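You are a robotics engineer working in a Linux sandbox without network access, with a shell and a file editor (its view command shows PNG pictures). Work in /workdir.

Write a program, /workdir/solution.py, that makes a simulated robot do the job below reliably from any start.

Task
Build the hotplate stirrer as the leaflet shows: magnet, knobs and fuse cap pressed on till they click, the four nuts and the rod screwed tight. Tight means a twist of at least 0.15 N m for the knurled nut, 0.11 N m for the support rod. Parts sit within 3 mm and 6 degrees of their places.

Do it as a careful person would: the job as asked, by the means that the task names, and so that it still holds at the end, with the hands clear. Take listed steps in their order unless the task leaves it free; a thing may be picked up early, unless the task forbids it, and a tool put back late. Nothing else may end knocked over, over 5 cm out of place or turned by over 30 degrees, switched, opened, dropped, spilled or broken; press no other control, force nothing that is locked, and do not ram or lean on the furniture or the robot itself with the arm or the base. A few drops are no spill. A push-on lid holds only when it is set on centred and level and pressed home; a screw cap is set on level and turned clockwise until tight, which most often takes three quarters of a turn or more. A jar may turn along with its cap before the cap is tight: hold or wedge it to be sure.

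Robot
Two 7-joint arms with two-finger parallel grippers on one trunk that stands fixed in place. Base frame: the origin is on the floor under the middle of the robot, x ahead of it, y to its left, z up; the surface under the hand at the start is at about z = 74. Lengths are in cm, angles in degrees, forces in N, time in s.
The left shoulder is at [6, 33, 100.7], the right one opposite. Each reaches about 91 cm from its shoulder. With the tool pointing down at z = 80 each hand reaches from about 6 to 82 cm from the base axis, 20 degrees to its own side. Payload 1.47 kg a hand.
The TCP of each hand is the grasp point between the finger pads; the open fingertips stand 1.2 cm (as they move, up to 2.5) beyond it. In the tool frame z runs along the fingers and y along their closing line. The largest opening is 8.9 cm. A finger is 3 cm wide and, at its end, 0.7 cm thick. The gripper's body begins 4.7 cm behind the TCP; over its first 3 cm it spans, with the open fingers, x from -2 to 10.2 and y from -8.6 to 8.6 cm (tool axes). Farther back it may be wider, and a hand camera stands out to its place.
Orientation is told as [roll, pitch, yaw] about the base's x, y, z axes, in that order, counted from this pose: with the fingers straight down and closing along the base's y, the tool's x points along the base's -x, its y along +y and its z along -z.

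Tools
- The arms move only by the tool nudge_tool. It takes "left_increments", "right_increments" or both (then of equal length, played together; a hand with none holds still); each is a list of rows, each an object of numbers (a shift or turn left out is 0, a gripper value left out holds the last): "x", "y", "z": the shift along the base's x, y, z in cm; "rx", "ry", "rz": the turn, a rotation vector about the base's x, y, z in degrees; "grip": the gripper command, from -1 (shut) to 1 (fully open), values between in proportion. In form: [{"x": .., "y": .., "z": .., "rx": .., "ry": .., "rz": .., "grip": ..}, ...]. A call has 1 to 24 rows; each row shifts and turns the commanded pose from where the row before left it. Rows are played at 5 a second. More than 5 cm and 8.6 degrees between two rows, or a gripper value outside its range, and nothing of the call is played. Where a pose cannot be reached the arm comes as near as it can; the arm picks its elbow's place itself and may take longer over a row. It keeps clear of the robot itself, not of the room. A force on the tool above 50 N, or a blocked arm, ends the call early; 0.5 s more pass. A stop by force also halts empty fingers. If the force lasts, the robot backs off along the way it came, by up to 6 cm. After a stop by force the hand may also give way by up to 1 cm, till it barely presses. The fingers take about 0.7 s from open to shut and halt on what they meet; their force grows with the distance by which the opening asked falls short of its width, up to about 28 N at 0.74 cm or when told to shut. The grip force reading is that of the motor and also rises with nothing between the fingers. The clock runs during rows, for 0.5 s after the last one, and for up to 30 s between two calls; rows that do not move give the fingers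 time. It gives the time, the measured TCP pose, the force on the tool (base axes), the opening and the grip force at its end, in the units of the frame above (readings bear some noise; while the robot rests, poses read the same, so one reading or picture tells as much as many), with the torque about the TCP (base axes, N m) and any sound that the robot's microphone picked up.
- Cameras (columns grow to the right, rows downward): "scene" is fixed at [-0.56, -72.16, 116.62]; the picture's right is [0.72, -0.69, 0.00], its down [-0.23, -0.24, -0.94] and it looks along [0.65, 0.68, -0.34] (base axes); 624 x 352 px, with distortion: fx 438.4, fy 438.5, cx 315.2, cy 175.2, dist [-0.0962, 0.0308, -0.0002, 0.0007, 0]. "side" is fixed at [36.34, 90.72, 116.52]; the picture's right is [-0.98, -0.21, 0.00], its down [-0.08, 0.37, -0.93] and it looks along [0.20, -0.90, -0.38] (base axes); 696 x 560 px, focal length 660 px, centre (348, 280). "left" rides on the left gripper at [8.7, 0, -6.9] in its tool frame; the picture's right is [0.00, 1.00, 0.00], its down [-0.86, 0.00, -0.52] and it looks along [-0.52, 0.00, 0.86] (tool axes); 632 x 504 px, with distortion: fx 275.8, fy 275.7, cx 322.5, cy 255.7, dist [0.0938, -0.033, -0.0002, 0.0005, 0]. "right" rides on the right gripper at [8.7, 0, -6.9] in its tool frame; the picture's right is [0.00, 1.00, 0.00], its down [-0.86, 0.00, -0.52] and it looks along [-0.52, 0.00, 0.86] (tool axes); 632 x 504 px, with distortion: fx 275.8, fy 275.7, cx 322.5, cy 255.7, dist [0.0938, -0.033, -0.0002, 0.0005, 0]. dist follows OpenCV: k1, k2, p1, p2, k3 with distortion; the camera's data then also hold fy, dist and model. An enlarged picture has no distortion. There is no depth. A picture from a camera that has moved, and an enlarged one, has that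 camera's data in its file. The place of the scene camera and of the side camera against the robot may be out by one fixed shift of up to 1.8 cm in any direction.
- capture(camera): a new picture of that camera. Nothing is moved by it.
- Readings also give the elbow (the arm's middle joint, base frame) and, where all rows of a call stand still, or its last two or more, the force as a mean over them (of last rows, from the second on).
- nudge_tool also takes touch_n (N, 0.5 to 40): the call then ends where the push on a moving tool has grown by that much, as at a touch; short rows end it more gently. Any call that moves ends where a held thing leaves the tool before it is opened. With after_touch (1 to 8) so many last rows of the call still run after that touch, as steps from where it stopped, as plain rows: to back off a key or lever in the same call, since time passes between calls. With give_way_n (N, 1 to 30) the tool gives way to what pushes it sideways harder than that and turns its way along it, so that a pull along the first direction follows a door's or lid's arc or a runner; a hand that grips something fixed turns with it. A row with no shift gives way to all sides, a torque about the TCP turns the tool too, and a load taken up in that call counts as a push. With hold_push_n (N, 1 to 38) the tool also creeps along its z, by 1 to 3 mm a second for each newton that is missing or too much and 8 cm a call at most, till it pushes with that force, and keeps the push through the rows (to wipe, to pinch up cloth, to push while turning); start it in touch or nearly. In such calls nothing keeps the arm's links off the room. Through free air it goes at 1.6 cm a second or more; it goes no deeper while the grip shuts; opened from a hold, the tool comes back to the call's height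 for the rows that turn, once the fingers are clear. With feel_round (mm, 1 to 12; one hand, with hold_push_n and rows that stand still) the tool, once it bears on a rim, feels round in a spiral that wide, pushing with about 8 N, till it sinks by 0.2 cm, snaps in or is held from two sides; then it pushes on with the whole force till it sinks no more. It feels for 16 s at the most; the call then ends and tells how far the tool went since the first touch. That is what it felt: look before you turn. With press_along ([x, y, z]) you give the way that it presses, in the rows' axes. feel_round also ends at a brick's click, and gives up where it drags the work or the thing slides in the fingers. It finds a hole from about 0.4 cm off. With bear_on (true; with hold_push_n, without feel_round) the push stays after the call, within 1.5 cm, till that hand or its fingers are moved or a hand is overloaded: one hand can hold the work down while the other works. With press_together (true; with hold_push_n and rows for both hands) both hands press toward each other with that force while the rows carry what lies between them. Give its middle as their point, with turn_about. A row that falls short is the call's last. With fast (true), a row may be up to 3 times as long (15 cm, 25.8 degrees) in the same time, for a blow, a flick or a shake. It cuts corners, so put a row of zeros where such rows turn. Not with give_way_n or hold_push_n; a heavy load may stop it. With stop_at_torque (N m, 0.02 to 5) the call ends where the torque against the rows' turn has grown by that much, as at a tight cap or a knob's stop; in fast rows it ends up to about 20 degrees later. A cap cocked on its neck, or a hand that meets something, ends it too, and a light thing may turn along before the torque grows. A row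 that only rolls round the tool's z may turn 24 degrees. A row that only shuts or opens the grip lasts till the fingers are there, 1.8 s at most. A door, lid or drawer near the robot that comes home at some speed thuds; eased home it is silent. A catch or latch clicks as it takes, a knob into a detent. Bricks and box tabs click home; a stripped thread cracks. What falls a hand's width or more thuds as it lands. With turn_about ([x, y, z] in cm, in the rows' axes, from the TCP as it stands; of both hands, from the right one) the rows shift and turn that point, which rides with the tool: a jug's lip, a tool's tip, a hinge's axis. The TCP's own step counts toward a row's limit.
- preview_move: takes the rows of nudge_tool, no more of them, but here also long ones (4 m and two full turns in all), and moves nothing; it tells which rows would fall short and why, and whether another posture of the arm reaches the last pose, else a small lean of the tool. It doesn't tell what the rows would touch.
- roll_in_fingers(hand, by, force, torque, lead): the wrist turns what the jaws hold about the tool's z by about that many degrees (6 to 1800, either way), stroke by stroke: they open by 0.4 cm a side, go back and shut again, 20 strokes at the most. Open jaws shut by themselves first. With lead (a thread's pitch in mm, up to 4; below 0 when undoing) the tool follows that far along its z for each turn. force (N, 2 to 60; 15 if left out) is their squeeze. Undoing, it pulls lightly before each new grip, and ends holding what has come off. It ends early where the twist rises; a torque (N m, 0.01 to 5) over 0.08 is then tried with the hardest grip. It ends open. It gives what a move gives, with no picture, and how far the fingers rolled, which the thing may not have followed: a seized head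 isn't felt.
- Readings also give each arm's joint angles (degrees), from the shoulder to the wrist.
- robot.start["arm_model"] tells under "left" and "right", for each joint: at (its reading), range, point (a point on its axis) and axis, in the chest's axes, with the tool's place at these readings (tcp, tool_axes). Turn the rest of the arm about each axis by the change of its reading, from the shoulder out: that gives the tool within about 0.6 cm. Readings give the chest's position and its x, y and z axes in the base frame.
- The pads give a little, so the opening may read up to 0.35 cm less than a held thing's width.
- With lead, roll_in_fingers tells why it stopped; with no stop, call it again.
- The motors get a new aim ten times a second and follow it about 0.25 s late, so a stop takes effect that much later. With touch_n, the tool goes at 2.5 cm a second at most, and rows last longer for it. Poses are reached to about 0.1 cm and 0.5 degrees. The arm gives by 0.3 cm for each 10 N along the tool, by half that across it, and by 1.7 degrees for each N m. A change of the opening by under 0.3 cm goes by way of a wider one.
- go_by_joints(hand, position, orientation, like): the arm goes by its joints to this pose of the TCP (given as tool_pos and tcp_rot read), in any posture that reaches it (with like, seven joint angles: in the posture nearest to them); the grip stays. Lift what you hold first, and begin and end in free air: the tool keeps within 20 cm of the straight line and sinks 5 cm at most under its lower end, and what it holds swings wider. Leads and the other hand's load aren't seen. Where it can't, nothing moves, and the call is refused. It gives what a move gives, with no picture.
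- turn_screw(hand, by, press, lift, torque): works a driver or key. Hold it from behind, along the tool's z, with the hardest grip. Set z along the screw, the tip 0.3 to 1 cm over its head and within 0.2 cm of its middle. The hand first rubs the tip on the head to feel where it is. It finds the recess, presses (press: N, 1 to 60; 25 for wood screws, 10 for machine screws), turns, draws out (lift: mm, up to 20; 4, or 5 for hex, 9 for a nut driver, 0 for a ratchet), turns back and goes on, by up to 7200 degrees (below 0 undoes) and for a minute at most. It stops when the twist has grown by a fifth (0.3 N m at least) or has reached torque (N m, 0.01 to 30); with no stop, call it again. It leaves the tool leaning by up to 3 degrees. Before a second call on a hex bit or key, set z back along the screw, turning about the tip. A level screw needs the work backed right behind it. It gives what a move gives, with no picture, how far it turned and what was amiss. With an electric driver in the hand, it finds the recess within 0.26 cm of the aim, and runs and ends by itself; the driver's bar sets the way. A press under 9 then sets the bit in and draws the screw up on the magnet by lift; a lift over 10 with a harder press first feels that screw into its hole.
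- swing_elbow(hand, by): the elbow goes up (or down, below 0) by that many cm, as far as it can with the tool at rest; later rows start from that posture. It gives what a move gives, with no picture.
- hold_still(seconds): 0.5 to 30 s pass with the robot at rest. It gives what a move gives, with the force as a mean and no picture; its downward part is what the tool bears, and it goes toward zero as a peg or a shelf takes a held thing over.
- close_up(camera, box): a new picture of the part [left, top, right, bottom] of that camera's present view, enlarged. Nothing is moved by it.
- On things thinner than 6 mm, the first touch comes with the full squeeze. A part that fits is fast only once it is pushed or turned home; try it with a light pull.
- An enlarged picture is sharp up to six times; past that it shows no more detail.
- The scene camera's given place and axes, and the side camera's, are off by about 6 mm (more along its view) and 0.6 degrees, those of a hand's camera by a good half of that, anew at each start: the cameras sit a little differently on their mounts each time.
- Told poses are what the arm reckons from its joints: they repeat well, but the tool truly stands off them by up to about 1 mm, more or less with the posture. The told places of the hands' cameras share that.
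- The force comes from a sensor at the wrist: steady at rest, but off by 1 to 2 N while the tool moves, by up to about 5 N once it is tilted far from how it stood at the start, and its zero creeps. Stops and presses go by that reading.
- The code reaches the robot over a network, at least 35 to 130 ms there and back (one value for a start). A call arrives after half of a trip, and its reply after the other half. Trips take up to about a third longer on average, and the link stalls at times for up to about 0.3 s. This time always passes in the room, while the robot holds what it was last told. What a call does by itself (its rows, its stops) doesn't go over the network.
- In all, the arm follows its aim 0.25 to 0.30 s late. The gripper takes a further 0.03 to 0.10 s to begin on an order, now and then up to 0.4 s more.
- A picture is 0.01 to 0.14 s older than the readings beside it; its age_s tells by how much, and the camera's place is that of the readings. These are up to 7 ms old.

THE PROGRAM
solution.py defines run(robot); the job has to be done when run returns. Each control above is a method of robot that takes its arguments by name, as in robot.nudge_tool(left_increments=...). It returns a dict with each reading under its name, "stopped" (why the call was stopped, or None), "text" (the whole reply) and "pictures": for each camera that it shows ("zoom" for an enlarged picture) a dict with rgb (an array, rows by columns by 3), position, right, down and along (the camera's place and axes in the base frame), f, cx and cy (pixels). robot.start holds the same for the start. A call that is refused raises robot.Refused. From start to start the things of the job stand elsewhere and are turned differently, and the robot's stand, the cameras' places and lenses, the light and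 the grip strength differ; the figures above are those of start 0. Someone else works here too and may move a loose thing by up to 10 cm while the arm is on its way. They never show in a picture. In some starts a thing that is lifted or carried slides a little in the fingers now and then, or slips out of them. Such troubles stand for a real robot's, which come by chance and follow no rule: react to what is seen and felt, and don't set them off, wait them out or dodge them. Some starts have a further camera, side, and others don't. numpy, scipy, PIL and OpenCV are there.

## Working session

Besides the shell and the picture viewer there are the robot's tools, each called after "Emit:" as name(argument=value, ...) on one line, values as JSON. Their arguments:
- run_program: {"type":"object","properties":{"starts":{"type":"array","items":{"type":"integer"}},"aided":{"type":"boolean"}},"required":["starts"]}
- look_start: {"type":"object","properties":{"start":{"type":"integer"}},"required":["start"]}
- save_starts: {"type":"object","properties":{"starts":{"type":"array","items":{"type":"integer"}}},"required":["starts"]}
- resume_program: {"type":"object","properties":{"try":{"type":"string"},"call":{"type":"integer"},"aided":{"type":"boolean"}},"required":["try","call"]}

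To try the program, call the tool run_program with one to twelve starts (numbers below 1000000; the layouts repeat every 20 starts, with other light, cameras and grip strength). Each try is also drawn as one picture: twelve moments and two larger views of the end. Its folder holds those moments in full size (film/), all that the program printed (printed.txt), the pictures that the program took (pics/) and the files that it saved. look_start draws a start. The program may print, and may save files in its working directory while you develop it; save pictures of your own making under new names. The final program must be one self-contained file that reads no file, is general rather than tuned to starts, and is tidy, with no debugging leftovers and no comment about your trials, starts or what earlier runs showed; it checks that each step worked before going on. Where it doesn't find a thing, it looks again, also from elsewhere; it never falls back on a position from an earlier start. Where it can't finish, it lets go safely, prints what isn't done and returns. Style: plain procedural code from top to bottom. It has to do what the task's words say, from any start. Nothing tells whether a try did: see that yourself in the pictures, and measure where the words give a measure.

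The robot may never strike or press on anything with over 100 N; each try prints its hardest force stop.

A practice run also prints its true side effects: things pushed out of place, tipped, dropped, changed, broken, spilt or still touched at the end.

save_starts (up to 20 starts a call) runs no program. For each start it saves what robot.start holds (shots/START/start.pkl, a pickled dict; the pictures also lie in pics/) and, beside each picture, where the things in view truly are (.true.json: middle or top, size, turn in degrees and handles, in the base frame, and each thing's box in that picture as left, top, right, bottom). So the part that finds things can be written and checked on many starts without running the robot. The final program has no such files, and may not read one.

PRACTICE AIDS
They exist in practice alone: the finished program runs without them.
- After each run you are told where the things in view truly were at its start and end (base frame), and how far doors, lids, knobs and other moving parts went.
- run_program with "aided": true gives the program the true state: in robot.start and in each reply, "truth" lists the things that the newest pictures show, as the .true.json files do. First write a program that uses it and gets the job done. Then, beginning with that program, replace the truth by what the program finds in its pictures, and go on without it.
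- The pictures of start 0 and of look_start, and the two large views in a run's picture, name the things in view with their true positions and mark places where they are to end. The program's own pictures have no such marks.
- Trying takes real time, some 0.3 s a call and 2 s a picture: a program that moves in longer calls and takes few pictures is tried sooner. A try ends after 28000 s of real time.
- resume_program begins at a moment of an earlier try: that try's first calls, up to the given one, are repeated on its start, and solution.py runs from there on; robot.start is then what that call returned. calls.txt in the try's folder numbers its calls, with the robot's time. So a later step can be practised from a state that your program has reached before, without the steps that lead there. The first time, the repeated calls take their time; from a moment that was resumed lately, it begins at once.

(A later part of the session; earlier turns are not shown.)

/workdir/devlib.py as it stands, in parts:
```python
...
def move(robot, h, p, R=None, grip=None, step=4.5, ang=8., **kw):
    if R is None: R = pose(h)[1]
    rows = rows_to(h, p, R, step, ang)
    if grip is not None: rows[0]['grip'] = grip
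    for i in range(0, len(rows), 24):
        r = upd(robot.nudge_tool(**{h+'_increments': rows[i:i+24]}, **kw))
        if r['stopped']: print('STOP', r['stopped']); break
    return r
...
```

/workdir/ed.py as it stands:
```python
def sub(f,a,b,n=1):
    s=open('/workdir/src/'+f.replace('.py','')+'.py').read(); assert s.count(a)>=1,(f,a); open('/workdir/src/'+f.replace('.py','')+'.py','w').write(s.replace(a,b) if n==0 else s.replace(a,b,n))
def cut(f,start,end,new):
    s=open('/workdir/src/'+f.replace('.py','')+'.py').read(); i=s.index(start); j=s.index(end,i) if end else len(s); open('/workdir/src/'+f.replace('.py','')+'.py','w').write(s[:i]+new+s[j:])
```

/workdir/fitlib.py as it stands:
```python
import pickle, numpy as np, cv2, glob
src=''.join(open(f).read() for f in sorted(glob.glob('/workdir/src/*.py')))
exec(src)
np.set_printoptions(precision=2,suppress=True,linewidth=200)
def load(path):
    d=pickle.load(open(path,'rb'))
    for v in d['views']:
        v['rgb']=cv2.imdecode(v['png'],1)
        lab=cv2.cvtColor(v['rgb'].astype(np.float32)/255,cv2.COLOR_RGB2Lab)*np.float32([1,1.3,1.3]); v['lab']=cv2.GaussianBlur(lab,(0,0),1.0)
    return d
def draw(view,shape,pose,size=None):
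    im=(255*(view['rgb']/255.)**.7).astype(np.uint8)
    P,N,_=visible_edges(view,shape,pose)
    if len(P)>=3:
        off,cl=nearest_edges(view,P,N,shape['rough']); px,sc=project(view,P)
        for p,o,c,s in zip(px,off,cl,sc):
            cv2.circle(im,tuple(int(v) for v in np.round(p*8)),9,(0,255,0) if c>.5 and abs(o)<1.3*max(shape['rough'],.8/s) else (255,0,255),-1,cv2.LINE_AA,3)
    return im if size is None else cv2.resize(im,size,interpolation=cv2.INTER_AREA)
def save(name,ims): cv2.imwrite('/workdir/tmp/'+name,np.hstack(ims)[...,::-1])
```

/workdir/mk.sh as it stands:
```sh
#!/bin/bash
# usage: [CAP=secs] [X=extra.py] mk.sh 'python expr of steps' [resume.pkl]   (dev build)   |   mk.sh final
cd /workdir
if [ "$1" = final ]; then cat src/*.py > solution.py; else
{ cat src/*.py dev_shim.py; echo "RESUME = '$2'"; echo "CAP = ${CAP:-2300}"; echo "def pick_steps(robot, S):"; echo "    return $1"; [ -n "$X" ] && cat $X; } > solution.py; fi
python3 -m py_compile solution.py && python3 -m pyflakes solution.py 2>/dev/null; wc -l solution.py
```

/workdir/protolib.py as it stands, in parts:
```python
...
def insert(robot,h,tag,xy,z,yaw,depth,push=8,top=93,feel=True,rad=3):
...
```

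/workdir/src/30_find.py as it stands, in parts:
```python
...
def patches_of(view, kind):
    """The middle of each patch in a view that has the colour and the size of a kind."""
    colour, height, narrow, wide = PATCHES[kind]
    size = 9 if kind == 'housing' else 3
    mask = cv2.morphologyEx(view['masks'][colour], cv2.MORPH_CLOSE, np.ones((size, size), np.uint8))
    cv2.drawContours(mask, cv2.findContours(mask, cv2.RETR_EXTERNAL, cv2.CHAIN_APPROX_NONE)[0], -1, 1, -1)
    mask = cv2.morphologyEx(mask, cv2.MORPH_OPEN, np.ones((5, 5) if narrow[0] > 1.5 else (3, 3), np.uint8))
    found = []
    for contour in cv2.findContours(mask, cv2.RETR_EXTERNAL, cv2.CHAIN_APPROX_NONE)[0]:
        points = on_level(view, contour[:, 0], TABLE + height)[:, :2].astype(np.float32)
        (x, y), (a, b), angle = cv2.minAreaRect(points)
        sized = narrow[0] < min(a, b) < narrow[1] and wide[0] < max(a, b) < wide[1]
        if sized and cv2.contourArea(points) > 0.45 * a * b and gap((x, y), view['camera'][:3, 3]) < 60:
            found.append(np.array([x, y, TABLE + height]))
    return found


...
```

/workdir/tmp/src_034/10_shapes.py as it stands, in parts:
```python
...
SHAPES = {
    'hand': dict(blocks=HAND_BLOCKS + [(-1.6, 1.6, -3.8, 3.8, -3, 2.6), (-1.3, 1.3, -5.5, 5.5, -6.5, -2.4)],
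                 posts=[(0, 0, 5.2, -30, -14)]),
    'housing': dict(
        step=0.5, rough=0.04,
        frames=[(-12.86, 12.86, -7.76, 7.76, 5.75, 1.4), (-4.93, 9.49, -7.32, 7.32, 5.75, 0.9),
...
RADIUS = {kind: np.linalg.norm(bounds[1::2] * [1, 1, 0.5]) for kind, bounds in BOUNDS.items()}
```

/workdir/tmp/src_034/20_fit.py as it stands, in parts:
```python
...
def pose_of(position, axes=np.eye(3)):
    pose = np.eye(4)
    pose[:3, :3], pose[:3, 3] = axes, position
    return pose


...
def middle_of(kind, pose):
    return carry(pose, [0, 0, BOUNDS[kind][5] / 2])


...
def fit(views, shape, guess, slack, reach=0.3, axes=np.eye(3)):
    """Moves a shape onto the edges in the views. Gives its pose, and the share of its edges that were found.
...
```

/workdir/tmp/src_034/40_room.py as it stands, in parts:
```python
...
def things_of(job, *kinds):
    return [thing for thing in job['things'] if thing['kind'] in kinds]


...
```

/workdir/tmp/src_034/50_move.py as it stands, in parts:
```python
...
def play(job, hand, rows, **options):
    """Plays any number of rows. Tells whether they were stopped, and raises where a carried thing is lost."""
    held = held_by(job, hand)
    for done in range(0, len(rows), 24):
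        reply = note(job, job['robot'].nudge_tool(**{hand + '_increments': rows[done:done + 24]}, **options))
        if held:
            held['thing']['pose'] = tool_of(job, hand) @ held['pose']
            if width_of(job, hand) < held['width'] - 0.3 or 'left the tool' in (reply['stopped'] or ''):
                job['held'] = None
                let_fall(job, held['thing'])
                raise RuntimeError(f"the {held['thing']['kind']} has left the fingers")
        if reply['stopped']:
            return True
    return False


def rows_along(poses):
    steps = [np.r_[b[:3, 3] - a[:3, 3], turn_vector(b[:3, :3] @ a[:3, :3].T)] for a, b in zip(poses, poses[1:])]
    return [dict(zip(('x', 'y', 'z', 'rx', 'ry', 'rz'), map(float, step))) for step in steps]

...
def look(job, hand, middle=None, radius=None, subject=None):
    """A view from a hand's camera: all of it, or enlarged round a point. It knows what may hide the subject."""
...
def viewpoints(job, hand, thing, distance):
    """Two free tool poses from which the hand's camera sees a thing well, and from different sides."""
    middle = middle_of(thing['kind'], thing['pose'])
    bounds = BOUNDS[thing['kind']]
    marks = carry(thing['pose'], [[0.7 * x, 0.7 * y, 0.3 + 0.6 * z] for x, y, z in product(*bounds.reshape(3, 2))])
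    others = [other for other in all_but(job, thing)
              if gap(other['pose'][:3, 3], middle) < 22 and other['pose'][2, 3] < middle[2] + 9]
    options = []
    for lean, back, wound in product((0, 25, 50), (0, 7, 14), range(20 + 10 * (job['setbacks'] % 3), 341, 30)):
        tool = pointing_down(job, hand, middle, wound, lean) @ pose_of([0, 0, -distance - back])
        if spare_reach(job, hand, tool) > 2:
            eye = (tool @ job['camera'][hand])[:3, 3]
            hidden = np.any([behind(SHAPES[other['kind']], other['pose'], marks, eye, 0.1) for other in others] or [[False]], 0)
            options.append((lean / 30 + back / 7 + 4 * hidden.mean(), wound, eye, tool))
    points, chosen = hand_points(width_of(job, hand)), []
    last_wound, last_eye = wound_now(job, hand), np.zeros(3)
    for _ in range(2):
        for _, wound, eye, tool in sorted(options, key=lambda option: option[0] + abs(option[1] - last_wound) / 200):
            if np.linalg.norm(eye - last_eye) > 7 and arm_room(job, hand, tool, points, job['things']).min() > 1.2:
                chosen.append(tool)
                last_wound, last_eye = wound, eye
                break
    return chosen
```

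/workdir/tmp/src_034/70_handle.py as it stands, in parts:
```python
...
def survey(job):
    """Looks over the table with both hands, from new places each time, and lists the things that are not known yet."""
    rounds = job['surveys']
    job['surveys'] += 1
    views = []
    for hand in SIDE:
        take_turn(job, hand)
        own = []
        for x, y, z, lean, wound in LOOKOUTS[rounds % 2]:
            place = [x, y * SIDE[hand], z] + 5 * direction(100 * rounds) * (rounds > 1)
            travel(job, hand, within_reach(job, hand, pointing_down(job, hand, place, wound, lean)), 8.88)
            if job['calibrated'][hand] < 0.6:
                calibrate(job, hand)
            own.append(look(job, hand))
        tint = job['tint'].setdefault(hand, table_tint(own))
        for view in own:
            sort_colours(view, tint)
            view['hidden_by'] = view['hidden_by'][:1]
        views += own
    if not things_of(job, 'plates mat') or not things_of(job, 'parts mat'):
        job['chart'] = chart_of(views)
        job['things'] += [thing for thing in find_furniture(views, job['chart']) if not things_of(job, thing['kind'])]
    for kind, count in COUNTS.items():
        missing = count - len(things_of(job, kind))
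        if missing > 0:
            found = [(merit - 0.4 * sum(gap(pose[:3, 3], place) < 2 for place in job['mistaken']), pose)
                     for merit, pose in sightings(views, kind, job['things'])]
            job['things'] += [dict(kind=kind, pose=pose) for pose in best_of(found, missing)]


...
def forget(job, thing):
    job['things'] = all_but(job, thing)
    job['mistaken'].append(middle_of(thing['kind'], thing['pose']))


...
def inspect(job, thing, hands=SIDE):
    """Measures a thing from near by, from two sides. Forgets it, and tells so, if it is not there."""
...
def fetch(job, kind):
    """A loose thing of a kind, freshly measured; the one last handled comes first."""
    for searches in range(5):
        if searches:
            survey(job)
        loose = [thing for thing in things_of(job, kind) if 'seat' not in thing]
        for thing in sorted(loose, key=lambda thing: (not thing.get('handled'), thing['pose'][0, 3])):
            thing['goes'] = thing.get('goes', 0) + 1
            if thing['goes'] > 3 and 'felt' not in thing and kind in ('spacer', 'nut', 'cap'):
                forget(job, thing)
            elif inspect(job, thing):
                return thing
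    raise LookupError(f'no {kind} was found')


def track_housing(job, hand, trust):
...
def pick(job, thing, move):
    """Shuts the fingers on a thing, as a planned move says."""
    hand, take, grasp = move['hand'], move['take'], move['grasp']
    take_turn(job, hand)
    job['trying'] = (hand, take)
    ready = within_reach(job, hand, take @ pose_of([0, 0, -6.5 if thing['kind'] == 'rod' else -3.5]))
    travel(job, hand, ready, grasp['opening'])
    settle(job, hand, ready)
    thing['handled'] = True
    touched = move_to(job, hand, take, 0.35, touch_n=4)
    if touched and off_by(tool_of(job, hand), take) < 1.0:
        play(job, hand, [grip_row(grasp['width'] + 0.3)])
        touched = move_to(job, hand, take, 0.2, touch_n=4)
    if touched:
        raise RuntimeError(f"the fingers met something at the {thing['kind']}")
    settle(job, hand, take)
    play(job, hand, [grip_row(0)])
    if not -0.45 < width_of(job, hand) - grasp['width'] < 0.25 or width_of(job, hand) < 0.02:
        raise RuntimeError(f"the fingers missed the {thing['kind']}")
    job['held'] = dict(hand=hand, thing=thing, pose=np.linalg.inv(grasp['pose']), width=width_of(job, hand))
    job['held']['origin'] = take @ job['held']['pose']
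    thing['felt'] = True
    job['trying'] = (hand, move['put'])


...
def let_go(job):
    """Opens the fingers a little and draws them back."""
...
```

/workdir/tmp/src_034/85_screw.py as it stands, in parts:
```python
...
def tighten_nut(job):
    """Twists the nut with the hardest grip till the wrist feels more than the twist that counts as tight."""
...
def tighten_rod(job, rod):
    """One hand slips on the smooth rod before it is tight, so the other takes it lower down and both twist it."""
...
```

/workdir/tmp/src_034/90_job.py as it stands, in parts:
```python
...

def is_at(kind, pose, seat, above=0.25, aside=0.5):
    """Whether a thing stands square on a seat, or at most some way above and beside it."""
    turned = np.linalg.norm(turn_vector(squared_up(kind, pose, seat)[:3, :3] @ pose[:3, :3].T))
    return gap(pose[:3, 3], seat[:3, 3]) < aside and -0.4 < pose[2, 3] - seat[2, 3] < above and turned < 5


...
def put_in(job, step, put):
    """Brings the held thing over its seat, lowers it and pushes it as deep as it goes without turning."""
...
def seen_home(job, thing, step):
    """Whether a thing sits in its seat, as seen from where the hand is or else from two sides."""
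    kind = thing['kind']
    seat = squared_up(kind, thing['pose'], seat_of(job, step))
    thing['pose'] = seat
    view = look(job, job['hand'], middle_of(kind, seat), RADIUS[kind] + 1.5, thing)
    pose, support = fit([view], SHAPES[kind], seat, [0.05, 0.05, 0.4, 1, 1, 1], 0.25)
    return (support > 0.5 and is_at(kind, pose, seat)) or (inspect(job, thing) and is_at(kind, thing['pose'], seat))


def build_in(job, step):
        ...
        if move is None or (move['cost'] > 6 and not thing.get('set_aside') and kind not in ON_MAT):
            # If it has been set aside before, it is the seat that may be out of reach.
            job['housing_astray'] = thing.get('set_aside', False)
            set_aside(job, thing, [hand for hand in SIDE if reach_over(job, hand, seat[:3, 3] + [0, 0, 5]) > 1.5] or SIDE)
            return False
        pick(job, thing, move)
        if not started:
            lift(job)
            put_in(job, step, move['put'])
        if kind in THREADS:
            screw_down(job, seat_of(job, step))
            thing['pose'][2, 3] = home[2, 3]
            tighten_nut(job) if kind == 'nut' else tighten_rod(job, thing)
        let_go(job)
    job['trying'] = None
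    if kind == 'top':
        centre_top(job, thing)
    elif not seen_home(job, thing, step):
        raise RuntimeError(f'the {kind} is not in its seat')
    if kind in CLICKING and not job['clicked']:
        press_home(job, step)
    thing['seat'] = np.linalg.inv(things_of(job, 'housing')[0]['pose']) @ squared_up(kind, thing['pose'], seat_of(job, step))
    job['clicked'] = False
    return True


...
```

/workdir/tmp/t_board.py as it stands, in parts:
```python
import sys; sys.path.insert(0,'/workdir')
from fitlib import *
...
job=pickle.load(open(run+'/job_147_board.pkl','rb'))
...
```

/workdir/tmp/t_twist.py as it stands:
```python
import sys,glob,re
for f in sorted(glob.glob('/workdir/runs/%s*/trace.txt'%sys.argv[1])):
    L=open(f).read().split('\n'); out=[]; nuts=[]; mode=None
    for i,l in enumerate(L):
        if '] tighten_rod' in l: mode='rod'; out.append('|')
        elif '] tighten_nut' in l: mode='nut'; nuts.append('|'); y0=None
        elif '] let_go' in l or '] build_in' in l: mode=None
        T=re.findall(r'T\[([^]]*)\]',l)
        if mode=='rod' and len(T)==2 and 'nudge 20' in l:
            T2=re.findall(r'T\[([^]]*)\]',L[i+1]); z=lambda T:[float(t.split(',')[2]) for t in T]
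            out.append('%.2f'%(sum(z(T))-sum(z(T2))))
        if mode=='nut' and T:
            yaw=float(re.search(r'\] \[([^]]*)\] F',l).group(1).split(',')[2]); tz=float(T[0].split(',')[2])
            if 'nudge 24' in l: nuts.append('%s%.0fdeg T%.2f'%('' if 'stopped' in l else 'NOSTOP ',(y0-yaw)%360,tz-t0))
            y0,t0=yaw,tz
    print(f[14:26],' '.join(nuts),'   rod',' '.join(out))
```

```bash
cd /workdir; python3 - <<'E'
import sys; sys.path.insert(0,'/workdir')
from ed import *
import glob
def anysub(a,b):
    fs=[f for f in glob.glob('src/*.py') if a in open(f).read()]; assert len(fs)==1,(a,fs); sub(fs[0][4:],a,b)
anysub("if job['calibrated'][hand] < 0.6:","if job['calibrated'][hand] < 0.92:")
anysub("size = 9 if kind == 'housing' else 3","size = {'housing': 9, 'board': 15}.get(kind, 3)")
anysub("""        return True
    forget(job, thing)
    return False
""","""        return True
    # What was felt to go into its seat is looked for there more than once.
    thing['credit'] = thing.get('credit', 0) - 1
    if thing['credit'] < 0:
        forget(job, thing)
    return False
""")
anysub("range(20 + 10 * (job['setbacks'] % 3), 341, 30)):","range(20 + 10 * (variant % 3), 341, 30)):")
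anysub("""    options = []
    for lean, back, wound""","""    options, variant = [], job['setbacks'] + job['surveys'] - 1
    for lean, back, wound""")
anysub("above=0.25, aside=0.5):","above=0.25, aside=0.75):")
anysub("""    thing['pose'] = seat
    view = look(job, job['hand'], middle_of(kind, seat), RADIUS[kind] + 1.5, thing)
    pose, support = fit([view], SHAPES[kind], seat, [0.05, 0.05, 0.4, 1, 1, 1], 0.25)
    return (support > 0.5 and is_at(kind, pose, seat)) or (inspect(job, thing) and is_at(kind, thing['pose'], seat))
""","""    where_left, thing['pose'] = pose_of([*thing['pose'][:2, 3], seat[2, 3]], seat[:3, :3]), seat
    view = look(job, job['hand'], middle_of(kind, seat), RADIUS[kind] + 1.5, thing)
    fits = (fit([view], SHAPES[kind], guess, [0.05, 0.05, 0.4, 1, 1, 1], 0.25) for guess in (seat, where_left))
    return (any(support > 0.5 and is_at(kind, pose, seat) for pose, support in fits)
            or (inspect(job, thing) and is_at(kind, thing['pose'], seat)))
""")
anysub("""            put_in(job, step, move['put'])
""","""            put_in(job, step, move['put'])
            thing['credit'] = 2
""")
anysub("""    elif not seen_home(job, thing, step):
        raise""","""    elif not seen_home(job, thing, step):
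        job['housing_astray'] = True
        raise""")
E
python3 tmp/t_board.py | grep -v "^   "; python3 tmp/t_twist.py 034 | cut -c1-200 | head -3; grep -h -c "seen_home" runs/03[14]*/trace.txt | tr '\n' ' '; grep -h "not in its seat" runs/029*/trace.txt runs/03[14]*/trace.txt | cut -c1-120
```

```text
dict_keys(['read', 'things', 'hand', 'held', 'trying', 'clicked', 'housing_astray', 'setbacks', 'surveys', 'drags', 'failed', 'mistaken', 'tint', 'shoulder', 'lens', 'camera', 'camera_error', 'certainty', 'calibrated', 'chart'])
{'left': array([0.99, 1.  , 0.91], dtype=float32), 'right': array([1.06, 1.  , 0.86], dtype=float32)}
20 475.0 (504, 632, 3) [ 30.81 219.13] 9.906884507176489 []
21 290.2 (504, 632, 3) [146.49 339.06] 6.052434083764163 []
24 290.2 (504, 632, 3) [116.34 240.39] 7.572071139957424 [array([ 66.97, -50.34,  75.2 ])]
26 290.2 (504, 632, 3) [ 39.06 149.93] 9.37516766475061 [array([ 66.93, -50.24,  75.2 ])]
47 290.2 (504, 632, 3) [347.04 310.9 ] 6.8773083403000035 [array([ 66.86, -50.41,  75.2 ])]
52 290.2 (504, 632, 3) [ 48.22 340.02] 6.357618775484322 [array([ 66.71, -50.05,  75.2 ])]
54 290.2 (504, 632, 3) [547.44 393.98] 6.978200476622533 []
136 370.3 (504, 632, 3) [ 45.34 481.08] 8.8158998337638 []
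187 290.2 (504, 632, 3) [165.75 356.83] 5.736177197116445 []
189 290.2 (504, 632, 3) [146.27 270.75] 7.09808546848246 [array([ 66.85, -50.31,  75.2 ])]
191 290.2 (504, 632, 3) [ 92.27 188.67] 8.187847202221683 [array([ 66.9 , -50.24,  75.2 ])]
204 290.2 (504, 632, 3) [376.66 286.46] 7.310779113851586 [array([ 66.92, -50.39,  75.2 ])]
209 290.2 (504, 632, 3) [ 94.8  347.95] 6.295188155015228 [array([ 66.79, -50.13,  75.2 ])]
211 290.2 (504, 632, 3) [524.08 378.28] 7.033545486578739 []
224 290.2 (504, 632, 3) [108.02 312.22] 6.438102800437909 [array([ 66.48, -50.18,  75.2 ])]
226 290.2 (504, 632, 3) [ 73.12 207.01] 8.068592535629056 [array([ 67.06, -50.37,  75.2 ])]
242 290.2 (504, 632, 3) [331.51 335.95] 6.474491695058616 [array([ 66.63, -50.27,  75.2 ])]
246 290.2 (504, 632, 3) [ 11.32 337.19] 6.3986892651076515 [array([ 66.66, -49.42,  75.2 ])]
248 290.2 (504, 632, 3) [568.74 394.64] 6.921299423191337 [array([ 67.25, -50.34,  75.2 ])]
034_start104 | | | |    rod | 0.12 0.15
034_start104 | | | |    rod | 0.09 0.12 0.13
034_start104     rod 
19 19 19 19 20 18 18 19 19 19 3 18 19 19 1 19 19 19 1 19 19 19 19 19 [784 1379 4047] TROUBLE in build_in RuntimeError('the top is not in its seat')
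[891 1540 4343] TROUBLE in build_in RuntimeError('the top is not in its seat')
[923 1601 4534] TROUBLE in build_in RuntimeError('the top is not in its seat')
[207 412 833] TROUBLE in build_in RuntimeError('the panel is not in its seat')
[92 196 387] TROUBLE in build_in RuntimeError('the fuse is not in its seat')
```

```bash
cd /workdir; python3 - <<'E'
import sys; sys.path.insert(0,'/workdir')
from ed import *
import glob
def anysub(a,b):
    fs=[f for f in glob.glob('src/*.py') if a in open(f).read()]; assert len(fs)==1,(a,fs); sub(fs[0][4:],a,b)
anysub("""            thing['credit'] = 2
""","")
anysub("""            tighten_nut(job) if kind == 'nut' else tighten_rod(job, thing)
        let_go(job)
""","""            tighten_nut(job) if kind == 'nut' else tighten_rod(job, thing)
        let_go(job)
        thing['credit'] = 2
""")
anysub("""    thing['felt'] = True
""","""    thing.update(felt=True, credit=0)
""")
anysub("""        job['housing_astray'] = True
        raise RuntimeError(f'the {kind} is not in its seat')""","""        job['housing_astray'] = not inspect(job, things_of(job, 'housing')[0])
        raise RuntimeError(f'the {kind} is not in its seat')""")
anysub("""            elif inspect(job, thing):
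                return thing
""","""            elif inspect(job, thing):
                return thing
            elif thing['credit'] >= 0:
                break
""")
E
cat src/80_top.py src/60_plan.py
```

```text
# ---------------------------------------------------------------- the top plate, which is carried between both hands

SQUEEZE = 16
HOLD_HEIGHT = 1.1
CLEARANCE = 0.6
TOP_FOOT = 7.45


def side_hold(job, hand, stations, things):
    """The cost and the tool's pose, in the plate's frame, of the best way for the shut fingers to bear on their side."""
    side, points, options = SIDE[hand], hand_points(0), []
    for forward, outward, higher, yaw in product(range(-20, 41, 5), (0, 4, 8, 12, 16, 20, 25, 30, 35), (0, 0.4, 0.8), (0, 180)):
        axes = turn([0, -forward, 0]) @ turn([-side * outward, 0, 0]) @ turn([0, 0, yaw]) @ DOWN
        # A finger thickens in a step just behind its tip, and it bears with that step.
        edge = axes @ [0, -side * np.sign(axes[1, 1]) * 1.37, tip_reach(0) - 0.8]
        hold = pose_of([0, side * 6.8, HOLD_HEIGHT + higher] - edge, axes)
        cost = abs(forward) / 20 + abs(outward - 8) / 30 + 2 * higher
        options.append((cost + max(strain(job, hand, station @ hold, 175) for station in stations[::-5] + stations[:1]), hold))
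    for need, (cost, hold) in product((0.25, -0.05), sorted(options, key=first)):
        ends = [station @ shifted(hold, [0, side * CLEARANCE, -0.1]) for station in (stations[0], stations[-1])]
        tools = chain(ends, (station @ hold for station in stations))
        free = (spare_reach(job, hand, tool) > 1.3 and arm_room(job, hand, tool, points, things).min() > need for tool in tools)
        if cost < 12 and all(free):
            return cost + 3 * (need < 0), hold
    return np.inf, None


def plate_way(job, start, seat, things):
    """The stations on the plate's way past the rod to above its seat, and the hands' holds, that suit the arms best."""
    hover = shifted(seat, [0, 0, 3.0])
    raised = flat_pose(start[0, 3], start[1, 3], hover[2, 3] + 0.5, heading(start[:3, 0]))
    ways = []
    for share, aside in product((1.0, 0.7), (0.0, -2.0, -4.0)):
        behind_seat = share * (start[0, 3] - seat[0, 3])
        corners = [start, raised, shifted(hover, [behind_seat, aside, 0.5]), shifted(hover, [0, aside, 0.5]), hover]
        stations = [start] + [pose for a, b in zip(corners, corners[1:]) for pose in between(a, b, 1.5)]
        costs, holds = zip(*[side_hold(job, hand, stations + [seat], things) for hand in SIDE])
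        ways.append((sum(costs) + 0.1 * abs(aside + 2), stations, dict(zip(SIDE, holds))))
    cost, stations, holds = min(ways, key=first)
    if np.isinf(cost):
        raise RuntimeError('the hands have no room at the top plate')
    return stations, holds


def play_both(job, rows, **options):
    """Plays up to 24 rows for each hand together. Tells whether they were stopped."""
    return bool(note(job, job['robot'].nudge_tool(**{hand + '_increments': rows[hand] for hand in SIDE}, **options))['stopped'])


def shift_both(job, plate, outward, up, count, **options):
    """Moves both hands apart and up, in the axes of a plate's pose."""
    steps = {hand: plate[:3, :3] @ [0, side * outward, up] / count for hand, side in SIDE.items()}
    return play_both(job, {hand: [dict(zip('xyz', map(float, steps[hand])))] * count for hand in SIDE}, **options)


def fingertips(job):
    return [carry(tool_of(job, hand), [0, 0, tip_reach(0)]) for hand in SIDE]


def between_hands(job):
    """A frame that goes with both hands: midway between them, with its y toward the left one."""
    left, right = fingertips(job)
    forward = sum(axis * np.sign(axis[0]) for axis in [tool_of(job, hand)[:3, 0] for hand in SIDE])
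    across, up = left - right, np.cross(forward, left - right)
    axes = np.column_stack([np.cross(across, up), across, up])
    return pose_of((left + right) / 2, axes / np.linalg.norm(axes, axis=0))


def carry_between(job, plate, hold, poses):
    """Moves the plate through some poses while the hands press on it. Tells whether it got to the last one."""
    for done in range(0, len(poses), 14):
        start, part = between_hands(job) @ hold, poses[done:done + 14]
        part = between(start, part[0], 2.0, 4.0) + part[1:]
        rows = rows_along([pose @ pose_of([0, 0, HOLD_HEIGHT]) for pose in [start] + part])
        middle = (carry(start, [0, 0, HOLD_HEIGHT]) - tool_of(job, 'right')[:3, 3]).tolist()
        stopped = play_both(job, dict(left=rows, right=rows), hold_push_n=SQUEEZE, press_together=True, turn_about=middle)
        plate['pose'] = between_hands(job) @ hold
        if gap(*fingertips(job)) < job['span'] - 1.2:
            let_fall(job, plate)
            raise RuntimeError('the top plate has left the hands')
        if stopped or np.linalg.norm(plate['pose'][:3, 3] - part[-1][:3, 3]) > 1.3:
            return False
    return True


def lower_plate(job, plate, seat):
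    """Measures the held plate and lowers it over the heater in shrinking circles, which find the fit and centre it."""
    views = [look(job, hand, subject=plate) for hand in SIDE]
    pose, support = fit(views, SHAPES['top'], plate['pose'], [0.5, 0.2, 0.3, 1, 3, 1], 0.5)
    if support > 0.5:
        plate['pose'] = pose
    hold = np.linalg.solve(between_hands(job), plate['pose'])
    above, level = shifted(seat, [0, 0, 1.3]), shifted(seat, [0, 0, max(1.3, plate['pose'][2, 3] - seat[2, 3])])
    carry_between(job, plate, hold, between(plate['pose'], level, 0.4, 1.5) + between(level, above, 0.5))
    rows = np.arange(70)
    radii = np.interp(rows, [3, 10, 34, 68], [0, 0.35, 0.42, 0])
    heights = np.interp(rows, [0, 5, 24, 36], [1.1, 0.7, 0.3, -0.15])
    carry_between(job, plate, hold, [shifted(seat, radii[row] * direction(26 * row) + [0, 0, heights[row]]) for row in rows])


def part_hands(job):
    """Draws the hands apart till they are clear of the plate. At first that only unbends the arms."""
    for _ in range(5):
        if gap(*fingertips(job)) < job['span'] + 0.9:
            shift_both(job, between_hands(job), 0.6, 0, 3)


def carry_top(job, plate, seat):
    """Takes the top plate between the shut fingers of both hands, and sets it over the heater."""
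    start = min(like_poses('top', plate['pose']), key=lambda pose: abs(heading(pose[:3, 0])))
    for heater in things_of(job, 'heater'):
        if gap(start[:3, 3], seat[:3, 3]) > 15 and inspect(job, heater):
            seat = flat_pose(*heater['pose'][:2, 3], seat[2, 3], heading(heater['pose'][:3, 0]))
    seat = squared_up('top', start, seat)
    stations, holds = plate_way(job, start, seat, all_but(job, plate))
    take_turn(job, 'left')
    for hand, side in SIDE.items():
        job['hand'], ready = hand, start @ shifted(holds[hand], [0, side * CLEARANCE, 3.0])
        travel(job, hand, ready, 0)
        settle(job, hand, ready)
    job['span'] = 0
    try:
        if shift_both(job, start, 0, -3.0, 10, touch_n=4):
            raise RuntimeError('the fingers met something at the top plate')
        shift_both(job, start, -0.3 - CLEARANCE, 0, 5)
        job['span'] = gap(*fingertips(job))
        carry_between(job, plate, np.linalg.solve(between_hands(job), start), [start] * 4)
        hold = np.linalg.solve(between_hands(job), start)
        if carry_between(job, plate, hold, between(start, stations[1], 0.3) + stations[2:]):
            lower_plate(job, plate, seat)
        else:
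            passed = np.argmin([off_by(plate['pose'], station) for station in stations])
            carry_between(job, plate, hold, stations[passed:0:-1] + between(stations[1], start, 0.2))
    finally:
        part_hands(job)
        shift_both(job, start, 0, 6, 4)
        park(job, 'right')
        job['hand'] = 'left'


def nudge_top(job, plate, pose, depth):
    """Pushes the top plate with shut fingers by some way, on the side to which the y of its pose points."""
    faces = {hand: pose @ flat_pose(0, 0, 0, 90 - 90 * side) for hand, side in SIDE.items()}
    holds = {hand: side_hold(job, hand, [faces[hand]] * 2, all_but(job, plate)) for hand in SIDE}
    hand = min(SIDE, key=lambda hand: holds[hand][0] + 0.5 * (hand != job['hand']))
    if holds[hand][1] is not None:
        touching, outward = faces[hand] @ holds[hand][1], direction(heading(pose[:3, 1]))
        beside = shifted(touching, CLEARANCE * outward)
        take_turn(job, hand)
        travel(job, hand, shifted(beside, [0, 0, 3.5]), 0)
        if not move_to(job, hand, beside, 0.4, touch_n=4):
            settle(job, hand, beside)
            move_to(job, hand, shifted(touching, -depth * outward), 0.12, touch_n=6)
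        move_to(job, hand, shifted(beside, 0.3 * outward), 0.5)
        shift_by(job, hand, [0, 0, 3], 1.0)


def off_centre(job, plate):
    """How far the top plate lies off the middle of the studs, with the housing measured in the same views as the plate.

    Where the plate hangs on an edge of the heater, it counts as further off toward its low side.
    """
    housing, slack = things_of(job, 'housing')[0], [0.3, 0.3, 0.001, 0.001, 0.001, 1.5]
    level = flat_pose(*plate['pose'][:2, 3], TABLE + TOP_FOOT, heading(plate['pose'][:3, 0]))
    hangs = [level @ pose_of([0, 0, 0.27], turn(4.6 * direction(way))) for way in range(0, 360, 90)]
    level, level_support = fit(job['views'], SHAPES['top'], level, slack, 0.2)
    hang, hang_support = best_fit(job['views'], SHAPES['top'], hangs, [0.4, 0.4, 0.1, 1, 1, 1.5], 0.3)
    if tilt_of(hang) > 3 and hang_support > level_support + 0.1:
        plate['pose'] = hang
    elif level_support > 0.6:
        plate['pose'] = level
    else:
        raise RuntimeError('the top plate is not over the heater')
    others = [(SHAPES[thing['kind']], thing['pose']) for thing in all_but(job, housing)]
    views = [dict(view, hidden_by=view['hidden_by'][:1] + others) for view in job['views']]
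    guesses = [housing['pose']] + best_of(scan(views[0], SHAPES['housing'], [housing['pose']], 1.2, 0.12), 1)
    pose, support = best_fit(views, SHAPES['housing'], guesses, slack, 0.3)
    if support > 0.4:
        set_pose(job, housing, pose)
    return (carry(plate['pose'], [0, 0, 2.5]) - carry(housing['pose'], [*np.mean(STUDS, 0), 0])) * [1, 1, 0]


def centre_top(job, plate):
    """Nudges the top plate till it lies level in the middle, as it has more play on the heater than its place allows."""
    deeper, nudged = np.zeros(4), []
    for rounds in range(6):
        if not inspect(job, plate):
            raise RuntimeError('the top plate is not seen')
        off = off_centre(job, plate)
        if tilt_of(plate['pose']) < 1 and np.linalg.norm(off) < (0.17 if rounds < 3 else 0.26):
            return
        if np.linalg.norm(off) > 1.6 or rounds == 5:
            raise RuntimeError('the top plate is not in its seat')
        poses = sorted(like_poses('top', plate['pose']), key=lambda pose: (heading(pose[:3, 1]) + 45) % 360)
        proud = np.array([off @ pose[:3, 1] for pose in poses])
        deeper[nudged] += proud[nudged]
        nudged = np.flatnonzero(proud > 0.1)
        for side in nudged:
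            nudge_top(job, plate, poses[side], proud[side] + deeper[side])


# ---------------------------------------------------------------- choosing grasps and places

# Where the fingers take each kind: x and y of the spot, how low the fingertips go, the way in which they close
# (0 is along y), the width there, and the opening with which they come.
GRIPS = {
    'housing': [(-5.2, 0, 3.3, 90, 0.55, 3.1)],
    'fuse': [(0, 0, 2.35, 0, 0.62, 2.0)], 'rod': [(0, 0, 16.0, 0, 1.0, 3.0)],
    'board': [(0, 0, 0.7, 90, 1.77, 2.9), (0, 0, 0.7, 0, 3.56, 4.8)],
    'panel': [(-0.1, 0, 0.48, 90, 2.4, 3.8), (-0.1, 0, 0.48, 0, 4.18, 5.4)],
    'motor': [(0, 0, 1.7, 0, 4.38, 5.7)], 'magnet': [(0, 0, 0.17, 0, 4.78, 6.0)], 'cap': [(0, 0, 0.5, 0, 2.06, 3.3)],
    'red knob': [(0, 0, 0.4, 0, 2.94, 4.2)], 'blue knob': [(0, 0, 0.4, 0, 2.94, 4.2)],
    'shield': [(0, 6.52, 0.28, 0, 0.15, 1.8)], 'heater': [(0, 0, 0.7, 0, 1.98, 2.7)],
    'spacer': [(0, 0, 1.0, 0, 1.6, 2.8)], 'nut': [(0, 0, 0.17, 0, 2.16, 3.3)]}
LOOSE = 0.7


def first(pair):
    return pair[0]


def like_poses(kind, pose):
    """All the poses that a thing may as well be said to have."""
    axes = [pose[:3, :3]] if kind in SYMMETRY else [upright_along(pose[:3, 2]), upright_along(-pose[:3, 2])]
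    return [centred(kind, middle_of(kind, pose), base @ turn([0, 0, yaw]))
            for base in axes[:2 if kind == 'spacer' else 1] for yaw in range(0, 360, SYMMETRY.get(kind, 15))]


def grasps_of(kind, steepest, highest=0.0):
    """The ways to hold a kind, the plainest first. Each has the tool's pose in the thing's frame.

    Where the fingers reach below the thing's foot, it can only be set down with a drop, of the highest at most.
    """
    leans = [lean for lean in (0, 15, -15, 35, -35, 45, -45, 55, -55) if abs(lean) <= steepest]
    slides = (0, 0.4, -0.4, 0.75, -0.75, 1.1, -1.1) if steepest else (0,)
    grasps = []
    for rank, (x, y, low, way, width, opening) in enumerate(GRIPS[kind]):
        coming, leaving = [np.vstack([hand_points(width + 0.3), hand_points(wide)]) for wide in (opening, width + LOOSE)]
        for flip, lean, slide, rise in product((0, 180) if kind in SYMMETRY else (0,), leans, slides, (0, 0.25, 0.45)):
            axes = turn([0, 0, way + flip]) @ turn([0, lean, 0]) @ DOWN
            pose = pose_of([x, y, low + rise] - axes @ [slide, 0, tip_reach(width)], axes)
            inner = carry(pose, coming[:, :3])
            drop = max(0, (coming[:, 3] - inner[:, 2]).max() + 0.02)
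            if drop <= highest and distance_to(SHAPES[kind], inner).min() > 0.07:
                grasps.append(dict(cost=0.3 * rank + abs(lean) / 25 + abs(slide) + 3 * rise + 2 * drop, pose=pose, drop=drop,
                                   width=width, opening=opening, coming=coming, leaving=leaving))
    return sorted(grasps, key=lambda grasp: grasp['cost'])


def lying_grasps(kind):
    """The ways to hold a round thing that lies on its side from above: by its two ends, or across it."""
    radius, length = BOUNDS[kind][[1, 5]]
    ways = [(turn([angle, 0, 0]) @ DOWN, length) for angle in (90, -90)]
    ways += [(turn([0, angle, 0]) @ DOWN, 2 * radius) for angle in (90, -90)]
    grasps = []
    for axes, width in ways:
        points = np.vstack([hand_points(width + 0.3), hand_points(width + 1.3)])
        for slide, deep in product((0, 0.5, -0.5, 1, -1), (0.35, -0.15 if width == length else 0.15)):
            pose = pose_of([0, 0, length / 2] - axes @ [slide, 0, tip_reach(width) - deep], axes)
            grasps.append(dict(cost=abs(slide) + 2 * (deep < 0.3), pose=pose, drop=0.1,
                               width=width, opening=width + 1.3, coming=points, leaving=points))
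    return sorted(grasps, key=lambda grasp: grasp['cost'])


def strain(job, hand, tool, wanted):
    """How awkward a tool pose is for the arm, given the winding that it would like; infinite where it is out of reach."""
    if tool[2, 2] > -0.5 or abs(tool[2, 1]) > 0.6:
        return np.inf
    spare, wound = spare_reach(job, hand, tool), winding(job, hand, tool)
    if spare < 1.2 or not 6 < wound < 350:
        return np.inf
    failures = sum(2 if off_by(tool, pose) < 5 else 0.6 * (gap(tool[:3, 3], pose[:3, 3]) < 4)
                   for other, pose in job['failed'] if other == hand)
    across = max(0, -SIDE[hand] * heading(tool[:3, 3] - job['shoulder'][hand]) - 40) / 15
    twisted = max(0, abs(wound - 175) - 145) / 20 + abs(wound - wanted) / 300
    return 0.5 * max(0, 4 - spare) + 1 + tool[2, 2] + twisted + across + failures


def best_tool(job, hand, options, wanted, points, things, limit):
    """Of some (cost, tool pose) pairs, the one that suits the arm best and leaves it room, if that costs under a limit."""
    best = (limit, None)
    for cost, tool in sorted([(cost + strain(job, hand, tool, wanted), tool) for cost, tool in options], key=first):
        if cost >= best[0]:
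            break
        lowest = (carry(tool, points[:, :3])[:, 2] - points[:, 3]).min()
        if lowest > TABLE and arm_room(job, hand, tool, points, things).min() > 0:
            room = min(arm_room(job, hand, shifted(tool, back * -tool[:3, 2]), points, things).min() for back in (0.5, 3.5))
            best = min(best, (cost + 5 * max(0, 0.5 - room), tool), key=first)
    return best


def plan(job, thing, grasps, goals):
    """The cheapest way to take a thing with one of some grasps to one of some (cost, pose) goals; None if there is none."""
    kind, others = thing['kind'], all_but(job, thing)
    starts, best = like_poses(kind, thing['pose']), dict(cost=12.0)
    for grasp, hand in product(grasps, SIDE):
        cost = grasp['cost'] + 0.4 * (hand != job['hand'])
        if cost >= best['cost']:
            continue
        takes = [(cost, start @ grasp['pose']) for start in starts]
        cost, take = best_tool(job, hand, takes, wound_now(job, hand), grasp['coming'], others, best['cost'])
        if take is None:
            continue
        wanted = 165 + 400 * SIDE[hand] if kind == 'rod' else winding(job, hand, take)
        puts = [(cost + extra, shifted(goal @ grasp['pose'], [0, 0, grasp['drop']])) for extra, goal in goals]
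        cost, put = best_tool(job, hand, puts, wanted, grasp['leaving'], others, best['cost'])
        if put is not None:
            best = dict(cost=cost, hand=hand, grasp=grasp, take=take, put=put)
    return best if 'hand' in best else None


def free_places(job, thing, hands, shunned):
    """Some (cost, pose) pairs at which a thing can stand level and in the clear, where one of the hands reaches it."""
    kind, bounds = thing['kind'], BOUNDS[thing['kind']]
    cells = CHART.reshape(-1, 3)
    ground = ground_at(job, cells)
    raised = [dict(other, pose=shifted(other['pose'], [0, 0, 9])) for other in all_but(job, thing) + shunned
              if not other['kind'].endswith('mat')]
    free = room_at(raised, cells + [0, 0, 10], 0 * ground) > 1
    clear = 0
    for level, colour in ((TABLE, 'table'), (TABLE + MAT, 'mat')):
        usable = (free & (ground == level)).reshape(CHART.shape[:2]) & (cv2.blur(job['chart'][colour], (3, 3)) > 0.45)
        clear = clear + 0.5 * cv2.distanceTransform(np.uint8(usable), cv2.DIST_L2, 5)
    far = np.min([np.abs(gap(cells.T, job['shoulder'][hand]) - 48) for hand in hands], 0)
    costs = 0.35 * np.maximum(0, bounds[1] + 3 - clear.ravel()) + 0.3 * np.maximum(0, far - 16)
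    costs += gap(cells.T, thing['pose'][:3, 3]) / 50
    costs[(clear.ravel() < bounds[1] + 0.3) | (far > 21)] = np.inf
    rim = [[x, y, 0] for x in np.linspace(*bounds[:2], 5) for y in np.linspace(*bounds[2:4], 7)]
    places = []
    for _ in range(6):
        cell = costs.argmin()
        for yaw in range(0, 360, 30) if np.isfinite(costs[cell]) else ():
            pose = flat_pose(*cells[cell, :2], ground[cell], yaw)
            if kind not in SYMMETRY or sample(clear, 2 * (carry(pose, rim) - cells[0])[None, :, 1::-1]).min() > 0.3:
                places.append((costs[cell], pose))
        costs[gap(cells.T, cells[cell]) < 8] = np.inf
    return places


def reach_over(job, hand, point):
    """The spare reach of a hand that points down at a point."""
    return spare_reach(job, hand, pose_of(point, DOWN))


def housing_place(job):
    """Where on the bare table the housing should stand, so that the arms reach all its seats and the top plate."""
    housing = things_of(job, 'housing')[0]
    both = any(reach_over(job, 'right', carry(rod['pose'], [0, 0, 20])) > 2.5 for rod in things_of(job, 'rod'))
    # Each wish has the hands of which one should reach a point of the housing, that point, and a weight.
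    wishes = [(SIDE if both else ['left'], (11.3, 5, 25.5), 4.0)]
    wishes += [(['left'], (2.1, 0, 13), 2.0), (['left'], (11.3, -5, 12), 0.7)]
    wishes += [(['right'], (x, y, 13), 0.25) for x, y in STUDS + [(-9.6, 4.6), (-9.6, -4.6)]]
    # The farther the right hand must lean to get at the top plate, the more room it needs in front of it.
    corner = np.full(2, np.inf)
    for plate in things_of(job, 'top'):
        lack = max(0, 2.5 - reach_over(job, 'right', plate['pose'][:3, 3] + [0, -7.5, 4]))
        corner = plate['pose'][:2, 3] - [min(17.5, 11.5 + 0.6 * lack), 20]
    between_mats = np.abs(CHART[0, :, 1] - housing['pose'][1, 3]) < 7
    table_edge = CHART[np.argmax(cv2.blur(job['chart']['table'][:, between_mats], (1, 5)).mean(1) > 0.5), 0, 0]
    foot = surface(dict(blocks=[(-13.3, 13.3, -8.3, 8.3, 0, 0.1)]), 2.0, 0)[:, :3]
    options = [(np.inf, housing['pose'])]
    for x, y in product(np.arange(-18, 0.1), np.arange(-5, 5.1, 0.5)):
        pose = shifted(housing['pose'], [x, y, 0])
        under = carry(pose, foot)
        if (x, y) == (0, 0) or (ground_at(job, under).max() == TABLE and under[:, 0].min() > table_edge - 2):
            cost = sum(weight * max(0, 3 - max(reach_over(job, hand, carry(pose, seat)) for hand in hands))
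                       for hands, seat, weight in wishes)
            cost += np.maximum(0, pose[:2, 3] - corner).sum() + 0.05 * np.hypot(x, 2 * y)
            options.append((cost + ((x, y) != (0, 0)) * (0.7 + 0.4 * len(in_the_way(job, pose))), pose))
    return min(options, key=first)[1]


def in_the_way(job, place):
    """The loose things that the housing would meet, or come too near, on its way to a place."""
    start = things_of(job, 'housing')[0]['pose']
    met = []
    for thing in things_of(job, *GRIPS):
        if thing['kind'] not in ('housing', *ON_MAT) and 'seat' not in thing:
            points = carry(thing['pose'], surface(dict(blocks=[BOUNDS[thing['kind']]]), 3.0, 0)[:, :3])
            before, after = [distance_to(SHAPES['housing'], local(pose, points)).min() for pose in (start, place)]
            if after < min(1.5, before - 0.3):
                met.append(thing)
    return met
```

```bash
cd /workdir; ./mk.sh final; awk 'length>128' solution.py | wc -l; grep -n "#" solution.py | grep -iv "^.*# ------" | cut -c1-150 | wc -l; rm -rf tmp/src_035; cp -r src tmp/src_035
```

```text
2046 solution.py
0
38
```

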